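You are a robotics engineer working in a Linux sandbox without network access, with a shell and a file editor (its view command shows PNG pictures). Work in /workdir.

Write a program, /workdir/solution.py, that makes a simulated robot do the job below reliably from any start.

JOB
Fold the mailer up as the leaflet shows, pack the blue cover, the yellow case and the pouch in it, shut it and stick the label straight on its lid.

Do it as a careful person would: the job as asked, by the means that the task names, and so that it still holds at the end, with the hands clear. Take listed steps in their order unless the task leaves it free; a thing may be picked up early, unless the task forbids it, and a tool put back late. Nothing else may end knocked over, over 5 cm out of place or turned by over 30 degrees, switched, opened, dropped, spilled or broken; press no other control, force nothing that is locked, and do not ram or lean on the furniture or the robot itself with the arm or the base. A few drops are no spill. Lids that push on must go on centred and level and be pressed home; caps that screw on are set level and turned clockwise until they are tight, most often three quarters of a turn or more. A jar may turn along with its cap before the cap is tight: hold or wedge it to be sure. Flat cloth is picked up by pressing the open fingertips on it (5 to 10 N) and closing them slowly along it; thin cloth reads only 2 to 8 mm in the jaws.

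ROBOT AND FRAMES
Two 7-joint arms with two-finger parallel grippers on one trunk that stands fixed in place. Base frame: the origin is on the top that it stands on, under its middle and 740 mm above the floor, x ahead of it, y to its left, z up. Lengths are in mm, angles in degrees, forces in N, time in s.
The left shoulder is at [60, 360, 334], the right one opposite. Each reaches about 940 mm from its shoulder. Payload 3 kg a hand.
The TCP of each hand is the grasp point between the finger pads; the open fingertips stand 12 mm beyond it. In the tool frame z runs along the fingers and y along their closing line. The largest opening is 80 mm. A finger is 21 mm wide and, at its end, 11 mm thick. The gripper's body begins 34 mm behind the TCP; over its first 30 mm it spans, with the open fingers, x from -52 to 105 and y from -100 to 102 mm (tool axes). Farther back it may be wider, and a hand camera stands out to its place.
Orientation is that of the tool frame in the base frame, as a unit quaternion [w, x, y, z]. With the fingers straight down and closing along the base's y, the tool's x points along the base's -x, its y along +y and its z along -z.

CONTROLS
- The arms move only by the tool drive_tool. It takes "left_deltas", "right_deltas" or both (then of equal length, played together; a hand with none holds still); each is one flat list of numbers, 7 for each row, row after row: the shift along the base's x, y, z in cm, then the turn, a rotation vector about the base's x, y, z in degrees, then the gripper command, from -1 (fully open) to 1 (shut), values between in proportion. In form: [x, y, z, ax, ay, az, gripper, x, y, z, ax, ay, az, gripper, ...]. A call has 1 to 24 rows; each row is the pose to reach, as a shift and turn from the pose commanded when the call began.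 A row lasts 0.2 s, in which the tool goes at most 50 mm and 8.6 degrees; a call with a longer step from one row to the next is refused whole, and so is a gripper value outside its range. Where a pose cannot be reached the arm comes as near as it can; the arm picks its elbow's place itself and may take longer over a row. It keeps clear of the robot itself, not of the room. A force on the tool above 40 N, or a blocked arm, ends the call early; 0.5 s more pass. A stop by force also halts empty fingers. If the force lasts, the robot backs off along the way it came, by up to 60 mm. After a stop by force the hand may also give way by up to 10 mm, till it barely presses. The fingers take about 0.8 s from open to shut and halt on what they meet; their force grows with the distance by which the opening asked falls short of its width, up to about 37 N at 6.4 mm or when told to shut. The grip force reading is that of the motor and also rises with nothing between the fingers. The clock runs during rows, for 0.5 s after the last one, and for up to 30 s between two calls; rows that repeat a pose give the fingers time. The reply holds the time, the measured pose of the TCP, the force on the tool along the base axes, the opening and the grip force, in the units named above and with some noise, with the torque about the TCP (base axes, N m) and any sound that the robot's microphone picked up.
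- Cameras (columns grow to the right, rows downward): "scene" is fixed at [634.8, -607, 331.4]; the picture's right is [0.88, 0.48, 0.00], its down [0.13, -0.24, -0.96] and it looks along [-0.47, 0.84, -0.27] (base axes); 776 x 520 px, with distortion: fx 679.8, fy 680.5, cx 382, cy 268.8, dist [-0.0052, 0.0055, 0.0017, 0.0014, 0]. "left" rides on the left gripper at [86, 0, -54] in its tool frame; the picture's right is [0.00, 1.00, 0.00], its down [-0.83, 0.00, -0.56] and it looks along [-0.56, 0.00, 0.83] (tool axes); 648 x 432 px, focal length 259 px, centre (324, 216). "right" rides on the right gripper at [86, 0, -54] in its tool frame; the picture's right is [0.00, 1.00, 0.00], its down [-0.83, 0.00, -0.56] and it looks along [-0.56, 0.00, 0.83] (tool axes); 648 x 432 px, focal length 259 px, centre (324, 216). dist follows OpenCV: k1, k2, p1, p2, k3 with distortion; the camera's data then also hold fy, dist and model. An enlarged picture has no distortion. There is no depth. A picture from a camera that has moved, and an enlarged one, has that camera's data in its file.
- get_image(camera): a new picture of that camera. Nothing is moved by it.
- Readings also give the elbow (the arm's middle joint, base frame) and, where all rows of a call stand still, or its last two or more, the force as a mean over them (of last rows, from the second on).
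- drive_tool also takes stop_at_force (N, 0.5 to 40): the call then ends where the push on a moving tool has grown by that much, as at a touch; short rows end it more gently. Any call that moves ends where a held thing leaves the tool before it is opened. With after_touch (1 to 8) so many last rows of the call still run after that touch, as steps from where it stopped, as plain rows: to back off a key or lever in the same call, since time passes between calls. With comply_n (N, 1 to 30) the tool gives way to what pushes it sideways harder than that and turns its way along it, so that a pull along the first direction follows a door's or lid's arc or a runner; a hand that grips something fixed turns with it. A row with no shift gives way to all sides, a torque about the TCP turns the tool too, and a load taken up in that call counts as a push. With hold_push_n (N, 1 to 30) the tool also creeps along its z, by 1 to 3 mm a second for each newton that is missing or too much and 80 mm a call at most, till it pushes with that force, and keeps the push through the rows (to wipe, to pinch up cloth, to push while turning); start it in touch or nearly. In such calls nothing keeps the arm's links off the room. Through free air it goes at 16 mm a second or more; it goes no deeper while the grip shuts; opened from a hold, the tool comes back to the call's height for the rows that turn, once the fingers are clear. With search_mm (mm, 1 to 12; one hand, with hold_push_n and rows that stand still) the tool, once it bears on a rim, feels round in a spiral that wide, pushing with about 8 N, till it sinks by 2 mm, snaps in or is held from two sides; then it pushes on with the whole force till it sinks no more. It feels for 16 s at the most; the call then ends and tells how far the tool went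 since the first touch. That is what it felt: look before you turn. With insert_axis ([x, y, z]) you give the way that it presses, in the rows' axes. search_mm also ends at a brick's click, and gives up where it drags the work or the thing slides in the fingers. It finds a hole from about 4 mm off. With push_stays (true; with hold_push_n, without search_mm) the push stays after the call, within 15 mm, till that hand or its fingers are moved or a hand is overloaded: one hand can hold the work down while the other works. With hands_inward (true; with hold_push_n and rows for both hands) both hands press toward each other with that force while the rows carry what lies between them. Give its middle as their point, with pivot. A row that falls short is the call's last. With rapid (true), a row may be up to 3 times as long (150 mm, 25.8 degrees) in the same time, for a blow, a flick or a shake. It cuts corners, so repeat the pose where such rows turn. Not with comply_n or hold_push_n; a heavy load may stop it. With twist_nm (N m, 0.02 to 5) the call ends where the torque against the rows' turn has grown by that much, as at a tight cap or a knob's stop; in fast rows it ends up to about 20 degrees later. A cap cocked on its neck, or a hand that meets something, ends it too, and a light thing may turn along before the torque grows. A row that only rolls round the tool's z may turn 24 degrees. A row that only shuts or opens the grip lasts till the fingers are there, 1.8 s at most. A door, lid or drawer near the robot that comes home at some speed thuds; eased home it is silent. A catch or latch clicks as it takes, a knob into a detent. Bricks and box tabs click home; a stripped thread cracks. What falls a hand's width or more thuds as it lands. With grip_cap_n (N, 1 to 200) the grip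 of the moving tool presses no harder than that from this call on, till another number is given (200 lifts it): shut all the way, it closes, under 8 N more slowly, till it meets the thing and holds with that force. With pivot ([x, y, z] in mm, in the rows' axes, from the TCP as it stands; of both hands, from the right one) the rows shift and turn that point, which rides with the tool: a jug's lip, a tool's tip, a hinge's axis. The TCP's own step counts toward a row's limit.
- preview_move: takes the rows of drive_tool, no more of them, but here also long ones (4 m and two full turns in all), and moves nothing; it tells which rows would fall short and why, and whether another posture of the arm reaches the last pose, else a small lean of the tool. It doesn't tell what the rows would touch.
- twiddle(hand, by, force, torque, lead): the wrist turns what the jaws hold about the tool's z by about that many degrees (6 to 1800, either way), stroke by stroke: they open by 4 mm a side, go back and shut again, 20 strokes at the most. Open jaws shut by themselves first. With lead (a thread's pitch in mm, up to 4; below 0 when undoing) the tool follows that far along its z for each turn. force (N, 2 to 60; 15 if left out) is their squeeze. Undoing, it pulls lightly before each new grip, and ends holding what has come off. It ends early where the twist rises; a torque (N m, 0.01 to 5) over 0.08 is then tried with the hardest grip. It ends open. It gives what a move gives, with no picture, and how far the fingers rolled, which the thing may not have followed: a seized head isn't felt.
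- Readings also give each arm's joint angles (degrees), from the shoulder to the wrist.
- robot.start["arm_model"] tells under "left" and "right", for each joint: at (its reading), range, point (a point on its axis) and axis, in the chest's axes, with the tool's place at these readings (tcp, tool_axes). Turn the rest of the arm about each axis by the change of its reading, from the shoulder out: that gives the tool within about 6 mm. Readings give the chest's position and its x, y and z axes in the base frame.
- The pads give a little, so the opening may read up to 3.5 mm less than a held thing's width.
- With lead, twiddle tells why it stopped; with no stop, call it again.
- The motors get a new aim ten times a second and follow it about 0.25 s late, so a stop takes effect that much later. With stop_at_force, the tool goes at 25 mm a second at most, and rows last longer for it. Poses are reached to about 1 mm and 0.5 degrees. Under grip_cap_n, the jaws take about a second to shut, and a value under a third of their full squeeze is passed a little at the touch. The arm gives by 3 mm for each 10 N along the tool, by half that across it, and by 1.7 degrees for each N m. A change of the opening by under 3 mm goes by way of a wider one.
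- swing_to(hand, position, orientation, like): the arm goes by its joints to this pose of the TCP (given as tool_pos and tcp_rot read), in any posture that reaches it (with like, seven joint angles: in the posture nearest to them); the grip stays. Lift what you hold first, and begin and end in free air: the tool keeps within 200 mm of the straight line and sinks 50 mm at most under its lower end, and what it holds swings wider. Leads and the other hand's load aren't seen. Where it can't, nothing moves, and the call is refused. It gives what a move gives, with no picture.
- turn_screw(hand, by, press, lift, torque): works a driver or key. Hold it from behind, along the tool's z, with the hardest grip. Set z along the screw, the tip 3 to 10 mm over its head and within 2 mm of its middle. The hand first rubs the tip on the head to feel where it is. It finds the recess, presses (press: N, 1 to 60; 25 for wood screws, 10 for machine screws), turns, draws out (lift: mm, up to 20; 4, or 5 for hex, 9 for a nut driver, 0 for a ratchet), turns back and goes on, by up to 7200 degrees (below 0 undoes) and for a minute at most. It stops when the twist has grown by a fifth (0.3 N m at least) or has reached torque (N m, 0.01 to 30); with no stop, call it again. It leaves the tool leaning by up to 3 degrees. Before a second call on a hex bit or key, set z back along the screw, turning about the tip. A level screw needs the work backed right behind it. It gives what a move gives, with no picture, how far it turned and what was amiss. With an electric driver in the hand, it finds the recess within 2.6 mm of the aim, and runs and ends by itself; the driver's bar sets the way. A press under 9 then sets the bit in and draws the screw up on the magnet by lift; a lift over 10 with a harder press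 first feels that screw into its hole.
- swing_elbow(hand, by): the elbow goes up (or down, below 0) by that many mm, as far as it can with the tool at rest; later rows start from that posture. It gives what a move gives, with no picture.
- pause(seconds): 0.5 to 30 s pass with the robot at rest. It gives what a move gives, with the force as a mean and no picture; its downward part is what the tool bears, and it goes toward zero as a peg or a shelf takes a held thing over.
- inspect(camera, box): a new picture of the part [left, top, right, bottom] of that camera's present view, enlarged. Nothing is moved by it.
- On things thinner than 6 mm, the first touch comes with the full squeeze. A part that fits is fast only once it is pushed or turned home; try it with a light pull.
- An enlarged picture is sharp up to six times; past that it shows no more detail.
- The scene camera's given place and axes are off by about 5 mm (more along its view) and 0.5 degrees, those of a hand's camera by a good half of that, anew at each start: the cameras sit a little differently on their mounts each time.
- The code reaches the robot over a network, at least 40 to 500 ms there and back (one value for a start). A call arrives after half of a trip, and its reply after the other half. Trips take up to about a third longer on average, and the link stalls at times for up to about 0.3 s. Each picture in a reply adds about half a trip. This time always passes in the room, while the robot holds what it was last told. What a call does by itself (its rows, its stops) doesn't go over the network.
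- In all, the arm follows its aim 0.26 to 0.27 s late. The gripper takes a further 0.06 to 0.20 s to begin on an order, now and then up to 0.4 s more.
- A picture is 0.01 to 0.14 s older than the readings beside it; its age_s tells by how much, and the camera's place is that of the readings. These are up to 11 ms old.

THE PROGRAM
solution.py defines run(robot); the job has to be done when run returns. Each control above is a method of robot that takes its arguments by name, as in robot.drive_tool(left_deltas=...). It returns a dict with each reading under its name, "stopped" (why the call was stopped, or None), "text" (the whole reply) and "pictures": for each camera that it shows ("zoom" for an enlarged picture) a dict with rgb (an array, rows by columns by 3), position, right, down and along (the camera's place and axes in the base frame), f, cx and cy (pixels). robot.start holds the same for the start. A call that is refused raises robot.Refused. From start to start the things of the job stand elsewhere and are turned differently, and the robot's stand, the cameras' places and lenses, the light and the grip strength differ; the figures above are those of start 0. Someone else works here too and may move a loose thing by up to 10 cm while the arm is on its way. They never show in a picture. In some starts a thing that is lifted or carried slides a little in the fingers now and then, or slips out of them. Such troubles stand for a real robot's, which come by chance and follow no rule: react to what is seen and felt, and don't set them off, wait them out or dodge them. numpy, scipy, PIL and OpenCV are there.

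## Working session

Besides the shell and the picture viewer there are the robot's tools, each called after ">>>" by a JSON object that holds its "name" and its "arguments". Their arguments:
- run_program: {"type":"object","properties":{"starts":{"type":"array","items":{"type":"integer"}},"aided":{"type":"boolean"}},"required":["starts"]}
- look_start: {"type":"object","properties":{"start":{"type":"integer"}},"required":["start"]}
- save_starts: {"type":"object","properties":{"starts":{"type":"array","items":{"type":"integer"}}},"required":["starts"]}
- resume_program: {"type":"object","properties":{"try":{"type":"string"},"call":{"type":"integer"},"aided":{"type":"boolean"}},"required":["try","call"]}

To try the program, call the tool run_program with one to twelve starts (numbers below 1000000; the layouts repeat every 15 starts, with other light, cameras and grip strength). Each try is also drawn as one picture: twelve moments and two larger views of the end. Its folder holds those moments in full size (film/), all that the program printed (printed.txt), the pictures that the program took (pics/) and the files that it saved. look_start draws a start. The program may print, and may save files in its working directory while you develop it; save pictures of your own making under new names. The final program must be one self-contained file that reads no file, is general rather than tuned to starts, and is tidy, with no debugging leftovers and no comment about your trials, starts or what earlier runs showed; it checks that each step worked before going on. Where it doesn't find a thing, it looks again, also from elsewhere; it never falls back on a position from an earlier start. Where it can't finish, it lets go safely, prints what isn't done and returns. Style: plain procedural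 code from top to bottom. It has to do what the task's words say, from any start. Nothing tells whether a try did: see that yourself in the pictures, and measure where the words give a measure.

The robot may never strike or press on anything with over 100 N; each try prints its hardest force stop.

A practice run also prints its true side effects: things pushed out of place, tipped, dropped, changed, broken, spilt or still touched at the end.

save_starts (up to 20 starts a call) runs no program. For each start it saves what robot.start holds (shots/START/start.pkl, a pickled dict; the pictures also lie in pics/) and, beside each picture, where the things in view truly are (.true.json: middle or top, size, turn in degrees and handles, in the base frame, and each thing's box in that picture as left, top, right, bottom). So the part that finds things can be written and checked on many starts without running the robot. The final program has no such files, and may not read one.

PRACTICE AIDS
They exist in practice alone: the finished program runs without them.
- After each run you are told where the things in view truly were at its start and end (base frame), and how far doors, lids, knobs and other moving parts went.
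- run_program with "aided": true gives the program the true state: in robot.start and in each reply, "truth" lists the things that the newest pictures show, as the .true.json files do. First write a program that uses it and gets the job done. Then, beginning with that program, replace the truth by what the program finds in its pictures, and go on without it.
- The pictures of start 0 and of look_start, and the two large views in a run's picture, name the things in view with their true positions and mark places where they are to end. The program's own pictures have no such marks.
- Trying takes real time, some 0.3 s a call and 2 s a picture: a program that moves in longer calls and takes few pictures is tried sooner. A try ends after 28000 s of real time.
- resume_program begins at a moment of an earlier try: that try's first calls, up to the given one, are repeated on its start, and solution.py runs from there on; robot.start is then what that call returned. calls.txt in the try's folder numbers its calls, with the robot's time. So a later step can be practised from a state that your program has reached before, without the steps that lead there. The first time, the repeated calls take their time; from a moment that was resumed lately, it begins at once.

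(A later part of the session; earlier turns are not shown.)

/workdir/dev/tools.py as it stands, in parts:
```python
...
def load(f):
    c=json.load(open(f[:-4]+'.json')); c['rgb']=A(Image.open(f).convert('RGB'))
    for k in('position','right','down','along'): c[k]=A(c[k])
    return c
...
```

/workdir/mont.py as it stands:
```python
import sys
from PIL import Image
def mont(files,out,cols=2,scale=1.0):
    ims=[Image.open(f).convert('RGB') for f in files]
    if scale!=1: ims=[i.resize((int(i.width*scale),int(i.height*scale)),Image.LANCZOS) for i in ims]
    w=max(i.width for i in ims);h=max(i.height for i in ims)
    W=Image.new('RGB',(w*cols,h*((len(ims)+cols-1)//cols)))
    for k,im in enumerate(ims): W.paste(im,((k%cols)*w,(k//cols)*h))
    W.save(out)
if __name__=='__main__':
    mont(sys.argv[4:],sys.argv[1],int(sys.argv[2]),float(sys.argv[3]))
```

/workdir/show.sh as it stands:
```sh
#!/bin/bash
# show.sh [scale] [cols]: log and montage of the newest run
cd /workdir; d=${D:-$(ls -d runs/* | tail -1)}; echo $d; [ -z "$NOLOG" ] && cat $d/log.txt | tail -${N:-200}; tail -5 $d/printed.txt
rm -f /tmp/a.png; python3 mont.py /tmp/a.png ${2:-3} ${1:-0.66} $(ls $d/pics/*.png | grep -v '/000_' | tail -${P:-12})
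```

```bash
cd /workdir; ls; cat dev/lib.py
```

```text
dev
dry.py
l.sh
mont.py
pics
runs
shots
show.sh
solution.py
start0
import numpy as np, json, pickle
from scipy.spatial.transform import Rotation as Rot
from PIL import Image
A=np.array
class S: pass
st=S()
def unit(v):
    v=A(v,float); return v/np.linalg.norm(v)
def rot(axis,deg): return Rot.from_rotvec(unit(axis)*np.radians(deg)).as_matrix()
def frame(z,x):
    z=unit(z); x=A(x,float); x=unit(x-z*(x@z)); return np.column_stack([x,np.cross(z,x),z])
def az(d): return A([np.cos(np.radians(d)),np.sin(np.radians(d)),0])
def down(psi): return frame([0,0,-1],az(psi))
def meas(h,r=None):
    r=r or st.r; q=r[h+'_tcp_rot']
    return A(r[h+'_tool_pos'],float),Rot.from_quat([q[1],q[2],q[3],q[0]]).as_matrix()
def init(robot):
    st.robot=robot; st.r=robot.start; st.cmd={}; st.grip={}; st.truth={}; st.n=0; st.log=open('log.txt','a')
    if 'left_tool_pos' not in st.r: st.r=robot.pause(seconds=0.5)
    for h in('left','right'):
        st.cmd[h]=meas(h); w=st.r[h+'_width']; st.grip[h]=0 if st.r[h+'_gripper_force']>8 else w
    take(st.r)
def log(*a):
    print(*a,file=st.log,flush=True)
def take(r):
    if 'left_tool_pos' in r: st.r=r
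    for t in r.get('truth') or []: st.truth[t['name']]=t
    st.seen=[t['name'] for t in r.get('truth') or []]
    st.n+=1
    return r
def angles():
    s=''
    for n in sorted(st.seen):
        t=st.truth[n]
        if 'now' in t: s+=' %s=%.0f'%(''.join(w[0] for w in n.split()[1:])+('t' if 'tuck' in n else ''),t['now'])
    m=st.truth.get('mailer')
    if m: s='M%s y%.0f t%s'%([int(v) for v in m['centre']],m['yaw'],m['tilt'])+s
    return s
def status(tag,hands=('left','right')):
    r=st.r; s='[%d t%.0f] %s'%(st.n-1,r['time'],tag)
    for h in hands:
        f=r.get(h+'_mean force',r[h+'_wrist_force'])
        s+=' | %s %s F%s w%.1f'%(h[0].upper(),np.round(r[h+'_tool_pos'],1).tolist(),np.round(f,1).tolist(),r[h+'_width'])
    if r['stopped']: s+=' STOP:'+('touch' if 'as was asked' in r['stopped'] else r['stopped'][:150])
    extra=[k+':'+str(r[k]) for k in r if not k.startswith(('left_','right_','chest','left joints','right joints','stopped in','stops so far')) and k not in('stopped','text','time','truth','pictures')]
    log(s,' '.join(extra),'\n      ',angles())
def expand(h,wps,v,w):
    p,R=st.cmd[h]; g=st.grip[h]; out=[]
    for wp in wps:
        p1=p if wp[0] is None else A(wp[0],float); R1=R if wp[1] is None else wp[1]
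        g1=g if len(wp)<3 or wp[2] is None else wp[2]
        out.append((p,R,p1,R1,g1,wp[3] if len(wp)>3 else max(1,int(np.ceil(max(np.linalg.norm(p1-p)/v,np.degrees(Rot.from_matrix(R1@R.T).magnitude())/w)-1e-6)))))
        p,R,g=p1,R1,g1
    return out
def go(left=None,right=None,v=40,w=8,tag='',**kw):
    """waypoints (p,R,width[,rows]); both hands are synchronised waypoint by waypoint"""
    W={h:x for h,x in(('left',left),('right',right)) if x}
    seg={h:expand(h,x,v,w) for h,x in W.items()}
    rows={h:[] for h in W}
    for i in range(max(len(s) for s in seg.values())):
        n=max(s[i][5] for s in seg.values() if i<len(s))
        for h,s in seg.items():
            if i>=len(s): rows[h]+=[rows[h][-1]]*n; continue
            p,R,p1,R1,g,_=s[i]; rv=Rot.from_matrix(R1@R.T).as_rotvec()
            rows[h]+=[(p+(p1-p)*k/n,Rot.from_rotvec(rv*k/n).as_matrix()@R,g) for k in range(1,n+1)]
    N=len(next(iter(rows.values())))
    for a in range(0,N,24):
        args={}
        for h in W:
            p0,R0=st.cmd[h]
            args[h+'_deltas']=[float(x) for p,R,g in rows[h][a:a+24] for x in [*(p-p0)/10,*np.degrees(Rot.from_matrix(R@R0.T).as_rotvec()),np.clip(1-g/40,-1,1)]]
        r=take(st.robot.drive_tool(**args,**kw))
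        for h in W:
            p,R,g=rows[h][a:a+24][-1]; st.grip[h]=g
            pm,Rm=meas(h); f=A(r[h+'_wrist_force'])
            err=np.linalg.norm(pm-p); 
            if r['stopped'] or kw.get('hold_push_n') or kw.get('comply_n') or err>4+0.35*np.linalg.norm(f):
                if not r['stopped']: log('   resync',h,np.round(pm-p,1))
                st.cmd[h]=(pm,Rm)
            else: st.cmd[h]=(p,R)
        status(tag)
        if r['stopped']: break
    return r
def go1(h,wps,**kw): return go(**{h:wps},**kw)
def swing(h,p,R,like=None,tag='swing'):
    q=Rot.from_matrix(R).as_quat()
    kw={} if like is None else {'like':[float(x) for x in like]}
    r=take(st.robot.swing_to(hand=h,position=[float(x) for x in p],orientation=[float(q[3]),*map(float,q[:3])],**kw))
    st.cmd[h]=(A(p,float),R) if np.linalg.norm(meas(h)[0]-p)<3 else meas(h)
    status(tag+' q=%s'%r[h+'_joint angles'],[h]); return r
def pause(s=0.5,tag='pause'):
    r=take(st.robot.pause(seconds=s)); status(tag); return r
def snap(cam,box=None):
    r=take(st.robot.get_image(camera=cam) if box is None else st.robot.inspect(camera=cam,box=[int(b) for b in box]))
    log('[%d] snap'%(st.n-1),cam,'\n      ',angles())
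    return r['pictures'][cam if box is None else 'zoom']
def proj(c,P):
    d=A(P,float)-A(c['position']); z=d@A(c['along'])
    return np.stack([c['cx']+c['f']*(d@A(c['right']))/z,c['cy']+c.get('fy',c['f'])*(d@A(c['down']))/z],-1)
def zoom(cam,P,half):
    c=st.robot.start['pictures'][cam] if cam=='scene' and 'scene' in st.robot.start.get('pictures',{}) else st.scene
    u,v=proj(c,P); d=half*c['f']/np.linalg.norm(A(P)-c['position'])
    return snap(cam,[max(0,u-d),max(0,v-d*.67),min(776,u+d),min(520,v+d*.67)])
def lookpose(c,u,tilt=0):
    """hand pose that puts its camera at c looking straight down, fingers toward azimuth u"""
    uu=az(u); Z=A([0,0,1.])
    R=frame(-0.8267*Z+0.5625*uu,0.5625*Z+0.8267*uu)
    R=rot(np.cross(uu,Z),tilt)@R
    return A(c,float)-R@A([86,0,-54.]),R
def mframe():
    m=st.truth['mailer']; o=A([m['centre'][0],m['centre'][1],0.]); M=rot([0,0,1],m['yaw']); return o,M
def arc(p,R,c,ax,a0,a1,step=6):
    n=max(1,int(np.ceil(abs(a1-a0)/step)))
    return [(c+rot(ax,a)@(p-c),rot(ax,a)@R,None,1) for a in np.linspace(a0,a1,n+1)[1:]]
def moment(h): 
    return np.round(st.r[h+'_moment'],2).tolist()
Z=A([0,0,1.])
def touch(h,d,dist=15,f=3,v=3):
    p,R=st.cmd[h]; r=go1(h,[(p+unit(d)*dist,R)],v=v,stop_at_force=f,tag='touch'); return bool(r['stopped'])
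def step(h,d,v=20,n=None,**kw):
    p,R=st.cmd[h]; return go1(h,[(p+A(d,float),R,None)+((n,) if n else ())],v=v,**kw)
def hold(h,f,n=6):
    p,R=st.cmd[h]; return go1(h,[(p,R,None,n)],hold_push_n=f,push_stays=True,tag='hold')
def sd(a): return np.sin(np.radians(a))
def cd(a): return np.cos(np.radians(a))
def slerp(R0,R1,t): return Rot.from_rotvec(Rot.from_matrix(R1@R0.T).as_rotvec()*np.clip(t,0,1)).as_matrix()@R0
def slide(h,o,M,poses,n=None,**kw):
    """carry the blank at (o,M), held by h, through (x,y,yaw) poses"""
    p,R=st.cmd[h]; pl=M.T@(p-o); Rl=M.T@R; cur=A([o[0],o[1],np.degrees(np.arctan2(M[1,0],M[0,0]))]); w=[]
    for q in poses:
        q=A(q,float); d=q-cur; d[2]=(d[2]+180)%360-180; k=int(max(np.linalg.norm(d[:2])/15,abs(d[2])/4))+1
        for i in range(1,k+1):
            c=cur+d*i/k; Mi=rot(Z,c[2]); w.append((A([c[0],c[1],0])+Mi@pl,Mi@Rl,None,1))
        cur=cur+d
    go1(h,w,tag='slide',**kw); return A([cur[0],cur[1],0]),rot(Z,cur[2])
def joints(h): return np.round(st.r[h+'_joint angles']).astype(int).tolist()
import pickle
def scene_of(s): return pickle.load(open('/workdir/shots/%d/start.pkl'%s,'rb'))['pictures']['scene']
def tipwp(T,R,w=None,n=None): return (T-12*R[:,2],R,w)+((n,) if n else ())
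```

```bash
cd /workdir; cat solution.py; cat l.sh; cat dry.py; cat dev/kin.py; ls tries 2>/dev/null | tail -5
```

```text
import sys; sys.path.insert(0,'/workdir/dev')
from lib import *
def run(robot):
    init(robot); st.scene=scene_of(11)
    o,M=mframe(); X,Y,Z=M.T
    def aim(p,l=0): return rot(Y,-l)@frame(-Y*cd(p)-Z*sd(p),Z)
    def P(x,r,t): return o+x*X+59*Y+1.5*Z+r*(Y*cd(t)+Z*sd(t))
    def C(t):
        R=aim(np.interp(t,[100,140],[22,30])); return tipwp(P(-30,48,t)+1.5*(Y*sd(t)-Z*cd(t))+10.5*R[:,0]*np.clip((t-90)/40,0,1),R)
    a=90
    for b in(110,120,130,140):
        go(right=[C(t) for t in range(a,b+1,5)],v=8,tag=str(b))
        go(right=[C(t) for t in range(b,59,-10)],v=15,tag='back'); a=60
    pause(20)
#!/bin/bash
cd /workdir; ./show.sh ${1:-1} ${2:-2} | sed -E 's/ [a-z]+=-?0\b//g' | python3 -c "
import sys,re
s=sys.stdin.read(); s=re.sub(r' *\n {5,}',' ',s)
print('\n'.join(l[:${W:-270}] for l in s.split('\n')))"
# dry.py x y yaw ql qr : kinematic dry run of solution.py
import sys,os,json,runpy; sys.path.insert(0,'/workdir/dev'); import kin
os.makedirs('/tmp/dry',exist_ok=True); os.chdir('/tmp/dry'); open('log.txt','w').close()
a=sys.argv[1:]; q=[json.loads(x) for x in a[3:]]+[None,None]
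runpy.run_path('/workdir/solution.py')['run'](kin.Fake(q[0],q[1],[{'name':'mailer','centre':[float(a[0]),float(a[1]),2],'yaw':float(a[2]),'tilt':0}]))
import re
for l in open('log.txt'):
    if 'IK' in l: print(l.split('|')[0],l[l.index('IK'):].strip())
import numpy as np, pickle
from scipy.spatial.transform import Rotation as Rot
A=np.array
MODEL=pickle.load(open('/workdir/shots/0/start.pkl','rb'))['arm_model']
CH=A([0,0,334.])
def rod(a,t):
    K=A([[0,-a[2],a[1]],[a[2],0,-a[0]],[-a[1],a[0],0]]); return np.eye(3)+np.sin(t)*K+(1-np.cos(t))*K@K
def fk(h,q):
    m=MODEL[h]; R=np.eye(3); t=np.zeros(3); P=[];W=[]
    for i in range(7):
        p=A(m['point'][i]); a=A(m['axis'][i]); a=a/np.linalg.norm(a)
        P.append(R@p+t+CH); W.append(R@a)
        Q=rod(a,np.radians(q[i]-m['at'][i])); t=t+R@(p-Q@p); R=R@Q
    return R@A(m['tcp'])+t+CH,R@A(m['tool_axes']).T,A(P),A(W)
def ik(h,p,R,q0,it=80,center=0.05):
    rg=A(MODEL[h]['range']); q=A(q0,float); mid=rg.mean(1); half=(rg[:,1]-rg[:,0])/2
    for k in range(it):
        t,Q,P,W=fk(h,q)
        e=np.r_[(p-t)/300,Rot.from_matrix(R@Q.T).as_rotvec()]
        J=np.vstack([np.cross(W,t-P).T/300,W.T])
        Ji=J.T@np.linalg.inv(J@J.T+1e-4*np.eye(6))
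        u=(q-mid)/half
        d=Ji@e-(np.eye(7)-Ji@J)@(center*u**3*(k<it-10)*3)
        d*=min(1,0.3/max(1e-9,abs(d).max()))
        q=np.clip(q+np.degrees(d),rg[:,0],rg[:,1])
        if center==0 and np.linalg.norm(e)<1e-4: break
    t,Q,P,W=fk(h,q)
    err=np.linalg.norm(p-t)+np.degrees(Rot.from_matrix(R@Q.T).magnitude())*3
    return q,err,np.minimum(q-rg[:,0],rg[:,1]-q).min()
def solutions(h,p,R,n=12,seed=0):
    rg=A(MODEL[h]['range']); r=np.random.default_rng(seed); out=[]
    for k in range(n):
        q0=A([r.uniform(-60,100),r.uniform(-30,60),r.uniform(-40,40),r.uniform(80,160),r.uniform(-120,120),r.uniform(0,150),r.uniform(-190,100)])
        q,e,m=ik(h,A(p,float),R,q0)
        if e<1 and not any(abs(q-o[0]).max()<25 for o in out): out.append((np.round(q),round(m)))
    return sorted(out,key=lambda o:-o[1])
def follow(h,q,poses,verbose=False):
    """IK continuation; returns joints, worst error, least margin"""
    q=A(q,float); we=0; wm=999; out=[]
    for p,R in poses:
        q,e,m=ik(h,A(p,float),R,q,it=25,center=0.02); we=max(we,e); wm=min(wm,m); out.append((q,e,m))
    return q,we,wm,out
class Fake:
    """kinematic stand-in for the robot: reports reach trouble only"""
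    class Refused(Exception): pass
    def __init__(s,ql=None,qr=None,truth=None):
        s.q={'left':A(ql if ql is not None else [-34.8,-31,4.3,160.4,2.8,50.5,-33.]),'right':A(qr if qr is not None else [39.5,26.2,4.2,93.5,-2.1,60.4,44.4])}
        s.c={h:fk(h,s.q[h])[:2] for h in s.q}; s.w={'left':80,'right':80}; s.truth=truth or []; s.start=s.reply()
    def reply(s,**x):
        r={'time':0,'stopped':None,'truth':s.truth,**x}
        for h in s.q:
            p,R=s.c[h]; qq=Rot.from_matrix(R).as_quat()
            r.update({h+'_tool_pos':p.tolist(),h+'_tcp_rot':[qq[3],*qq[:3]],h+'_wrist_force':[0,0,0],h+'_moment':[0,0,0],h+'_width':s.w[h],h+'_gripper_force':0,h+'_joint angles':s.q[h].round().tolist()})
        return r
    def drive_tool(s,**k):
        x={}
        for h in s.q:
            d=k.get(h+'_deltas')
            if not d: continue
            d=A(d).reshape(-1,7); p0,R0=s.c[h]
            P=[(p0+10*r[:3],Rot.from_rotvec(np.radians(r[3:6])).as_matrix()@R0) for r in d]
            s.q[h],e,m,_=follow(h,s.q[h],P); s.c[h]=P[-1]; s.w[h]=40*(1-d[-1,6])
            x['IK'+h[0]]='%s err%.0f margin%.0f q%s'%('BAD' if e>2 or m<3 else '',e,m,s.q[h].round().astype(int).tolist())
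        return s.reply(**x)
    def swing_to(s,hand,position,orientation,like=None):
        o=orientation; R=Rot.from_quat([*o[1:],o[0]]).as_matrix()
        s.q[hand],e,m=ik(hand,A(position),R,like if like else s.q[hand]); s.c[hand]=(A(position),R)
        return s.reply(IK='%s err%.0f margin%.0f'%('BAD' if e>2 else '',e,m))
    def pause(s,**k): return s.reply()
    def get_image(s,camera): return s.reply(pictures={camera:None})
    def inspect(s,**k): return s.reply(pictures={'zoom':None})
```

View /workdir/start0/pics/000_scene.png

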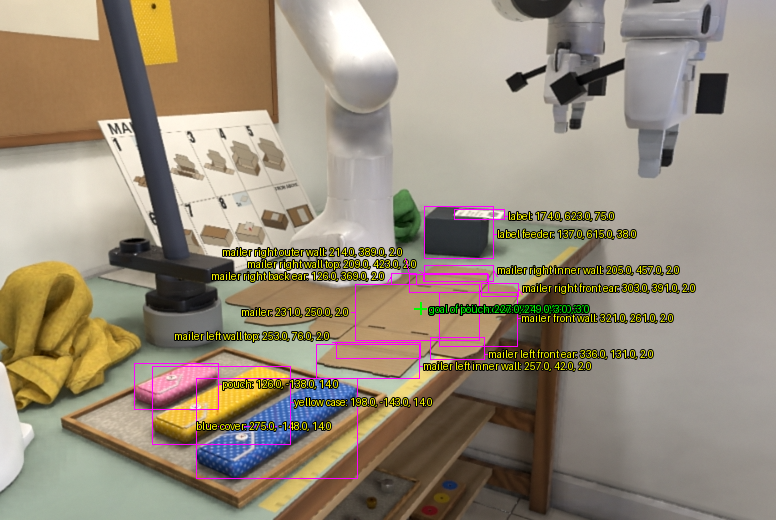

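```bash
cd /workdir; ls runs runs/* | head -80; cat show.sh; nproc; free -g; ls pics | head; ls dev
```

```text
runs:
002_start1
003_start1
004_start2
005_start11
006_start11
007_start11
008_start11
009_start1
010_start1
011_start1
012_start0
013_start2
014_start11
015_start11
016_start11
017_start11
018_start11
019_start11
020_start11
021_start11
022_start11
023_start11
024_start11

runs/002_start1:
calls.txt
film
film.png
pics
printed.txt
solution.py

runs/003_start1:
calls.txt
film
film.png
pics
printed.txt
solution.py

runs/004_start2:
calls.txt
film
film.png
log.txt
pics
printed.txt
solution.py
truth.pkl

runs/005_start11:
calls.txt
film
film.png
log.txt
pics
printed.txt
solution.py

runs/006_start11:
calls.txt
film
film.png
log.txt
pics
printed.txt
solution.py

runs/007_start11:
calls.txt
film
film.png
log.txt
pics
printed.txt
solution.py

runs/008_start11:
calls.txt
#!/bin/bash
# show.sh [scale] [cols]: log and montage of the newest run
cd /workdir; d=${D:-$(ls -d runs/* | tail -1)}; echo $d; [ -z "$NOLOG" ] && cat $d/log.txt | tail -${N:-200}; tail -5 $d/printed.txt
rm -f /tmp/a.png; python3 mont.py /tmp/a.png ${2:-3} ${1:-0.66} $(ls $d/pics/*.png | grep -v '/000_' | tail -${P:-12})
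2
               total        used        free      shared  buff/cache   available
Mem:               3           0           3           0           0           3
Swap:              0           0           0
__pycache__
kin.py
lib.py
tools.py
```

```bash
cd /workdir; python3 -c "
import json
t=json.load(open('shots/0/pics/000_scene.true.json')) 
for x in (t if isinstance(t,list) else t['things']): print({k:v for k,v in x.items() if k!='box'})
" 2>&1 | cut -c1-420; ls shots/0 shots/0/pics; cat runs/024_start11/log.txt | cut -c1-330 | tail -30; ls runs/00[234]*/pics
```

```text
{'name': 'mailer', 'centre': [231.0, 250.0, 2.0], 'size': [216.0, 118.0, 3.0], 'yaw': 97.0, 'tilt': 0, 'foot_top_z': [0.0, 3.0]}
{'name': 'blue cover', 'centre': [275.0, -148.0, 14.0], 'size': [182.0, 50.0, 16.0], 'yaw': -94.0, 'tilt': 0, 'foot_top_z': [6.0, 22.0]}
{'name': 'mailer inside', 'top': [227.0, 249.0, 3.0], 'size': [172.0, 91.0], 'yaw': 97.0}
{'name': 'yellow case', 'centre': [198.0, -143.0, 14.0], 'size': [150.0, 50.0, 16.0], 'yaw': -94.0, 'tilt': 0, 'foot_top_z': [6.0, 22.0]}
{'name': 'pouch', 'centre': [126.0, -138.0, 14.0], 'size': [84.0, 42.0, 16.0], 'yaw': -94.0, 'tilt': 0, 'foot_top_z': [6.0, 22.0]}
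{'name': 'label', 'centre': [174.0, 623.0, 75.0], 'size': [70.0, 90.0, 0.0], 'yaw': 103.0, 'tilt': 0, 'foot_top_z': [74.0, 76.0]}
{'name': 'mailer right front ear', 'centre': [303.0, 391.0, 2.0], 'handles': [[297.0, 411.0, 2.0]], 'moves': 'turns', 'axis': [0.99, 0.12, 0.0], 'pivot': [309.0, 365.0, 2.0], 'now': -0.0, 'shut_open': [90.0, 0.0]}
{'name': 'mailer right inner wall', 'centre': [205.0, 457.0, 2.0], 'handles': [[202.0, 480.0, 2.0]], 'moves': 'turns', 'axis': [0.99, 0.12, 0.0], 'pivot': [209.0, 426.0, 2.0], 'now': 0.0, 'shut_open': [90.0, 0.0]}
{'name': 'mailer right wall top', 'centre': [209.0, 423.0, 2.0], 'moves': 'turns', 'axis': [0.99, 0.12, 0.0], 'pivot': [210.0, 420.0, 2.0], 'now': 0.0, 'shut_open': [90.0, 0.0]}
{'name': 'label feeder', 'centre': [137.0, 615.0, 38.0], 'size': [120.0, 118.0, 75.0], 'yaw': 103.0, 'tilt': 0, 'foot_top_z': [0.0, 75.0]}
{'name': 'mailer right outer wall', 'centre': [214.0, 389.0, 2.0], 'moves': 'turns', 'axis': [0.99, 0.12, 0.0], 'pivot': [218.0, 357.0, 2.0], 'now': -0.0, 'shut_open': [90.0, 0.0]}
{'name': 'mailer left front ear', 'centre': [336.0, 131.0, 2.0], 'handles': [[335.0, 110.0, 2.0]], 'moves': 'turns', 'axis': [-0.99, -0.12, 0.0], 'pivot': [335.0, 157.0, 2.0], 'now': -0.0, 'shut_open': [90.0, 0.0]}
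{'name': 'mailer front wall', 'centre': [321.0, 261.0, 2.0], 'moves': 'turns', 'axis': [0.12, -0.99, 0.0], 'pivot': [290.0, 257.0, 2.0], 'now': 0.0, 'shut_open': [90.0, 0.0]}
{'name': 'mailer right back ear', 'centre': [126.0, 369.0, 2.0], 'handles': [[128.0, 390.0, 2.0]], 'moves': 'turns', 'axis': [0.99, 0.12, 0.0], 'pivot': [127.0, 342.0, 2.0], 'now': 0.0, 'shut_open': [90.0, 0.0]}
{'name': 'mailer left wall top', 'centre': [253.0, 76.0, 2.0], 'moves': 'turns', 'axis': [-0.99, -0.12, 0.0], 'pivot': [252.0, 80.0, 2.0], 'now': 0.0, 'shut_open': [90.0, 0.0]}
{'name': 'mailer left inner wall', 'centre': [257.0, 42.0, 2.0], 'handles': [[260.0, 19.0, 2.0]], 'moves': 'turns', 'axis': [-0.99, -0.12, 0.0], 'pivot': [253.0, 73.0, 2.0], 'now': 0.0, 'shut_open': [90.0, 0.0]}
shots/0:
pics
start.pkl

shots/0/pics:
000_left.json
000_left.png
000_left.true.json
000_right.json
000_right.png
000_right.true.json
000_scene.json
000_scene.png
000_scene.true.json
[1 t46] 110 | L [296.0, 370.1, 18.0] F[-1.5, 5.2, 24.6] w59.5 | R [344.1, 278.0, 54.8] F[0.2, -5.8, -1.3] w0.0  
       M[315, 334, 1] y180 t0 bw=109 fw=0 lbe=0 llw=0 low=0 l=-6 rbe=0 rfe=0 rlw=0 row=-0
[2 t47] back | L [296.0, 370.1, 18.0] F[-1.9, 4.8, 23.6] w59.5 | R [341.3, 236.8, 46.0] F[0.9, -0.7, -0.2] w0.0  
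       M[315, 334, 1] y180 t0 bw=73 fw=0 lbe=0 llw=0 low=0 l=1 rbe=0 rfe=0 row=-0 tft=-1
[3 t51] 120 | L [296.4, 370.5, 18.0] F[-1.9, 6.5, 23.5] w59.7 | R [345.3, 287.1, 55.2] F[-1.1, -9.3, -1.2] w0.0  
       M[315, 335, 1] y-180 t0 bw=116 fw=0 lbe=0 llw=0 low=0 l=-16 rbe=0 rfe=0 rlw=0 row=-0
[4 t53] back | L [296.4, 370.4, 18.0] F[-0.6, 6.0, 23.3] w59.7 | R [343.0, 238.3, 47.7] F[-0.6, -0.7, -0.3] w0.0  
       M[315, 335, 1] y-180 t0 bw=74 fw=0 lbe=0 llw=0 low=0 l=-1 rbe=0 rfe=0 row=-0 tft=-1
[5 t56] 130 | L [296.7, 371.3, 17.9] F[-2.2, 6.6, 22.6] w59.8 | R [346.4, 293.6, 53.5] F[1.0, -11.0, -0.5] w0.0 the left forearm leant on something, up to 6 N: 
       M[316, 336, 1] y-179 t0 bw=121 fw=0 lbe=0 llw=0 low=0 l=-22 rbe=0 rfe=0 rlw=0 row=-0
[6 t58] back | L [296.7, 371.0, 17.9] F[-3.4, 6.2, 24.5] w59.8 | R [344.5, 238.9, 46.9] F[0.1, 0.2, 0.0] w0.0 the left forearm leant on something, up to 14 N: 
       M[316, 336, 1] y-179 t0 bw=115 fw=0 lbe=0 llw=0 low=0 l=-13 rbe=0 rfe=0 rlw=0 row=-0
[7 t62] 140 | L [297.0, 371.2, 17.9] F[-0.2, 7.5, 23.2] w59.8 | R [345.0, 302.1, 48.7] F[-2.5, -12.6, 3.5] w0.0 the left forearm leant on something, up to 14 N: 
       M[317, 337, 1] y-178 t0 bw=134 fw=0 lbe=0 llw=0 low=0 l=-37 rbe=0 rfe=0 rlw=0 row=-0
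[8 t65] back | L [297.0, 370.9, 17.9] F[-2.2, 6.9, 25.7] w59.8 | R [343.4, 239.1, 47.6] F[-1.1, 0.6, -0.2] w0.0 the left forearm leant on something, up to 6 N: 
       M[317, 336, 1] y-178 t0 bw=128 fw=0 lbe=0 llw=0 low=0 l=-30 rbe=0 rfe=0 rlw=0 row=-0
[9 t85] pause | L [297.5, 369.4, 18.1] F[0.5, 3.5, 26.0] w59.8 | R [343.4, 239.2, 47.5] F[-0.0, 0.1, 0.0] w0.0 the left forearm leant on something, up to 7 N: 
       M[317, 335, 1] y-178 t0 bw=127 fw=0 lbe=0 llw=0 low=0 l=-29 rbe=0 rfe=0 rlw=0 row=-0
runs/002_start1/pics:
000_left.json
000_left.png
000_right.json
000_right.png
000_scene.json
000_scene.png
001_zoom.json
001_zoom.png
002_zoom.json
002_zoom.png
003_zoom.json
003_zoom.png
004_zoom.json
004_zoom.png
005_zoom.json
005_zoom.png
006_zoom.json
006_zoom.png
007_zoom.json
007_zoom.png

runs/003_start1/pics:
000_left.json
000_left.png
000_right.json
000_right.png
000_scene.json
000_scene.png
005_right.json
005_right.png

runs/004_start2/pics:
000_left.json
000_left.png
000_right.json
000_right.png
000_scene.json
000_scene.png
002_right.json
002_right.png
003_zoom.json
003_zoom.png
004_scene.json
004_scene.png
006_right.json
006_right.png
007_zoom.json
007_zoom.png
008_zoom.json
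008_zoom.png
009_zoom.json
009_zoom.png
010_zoom.json
010_zoom.png
```

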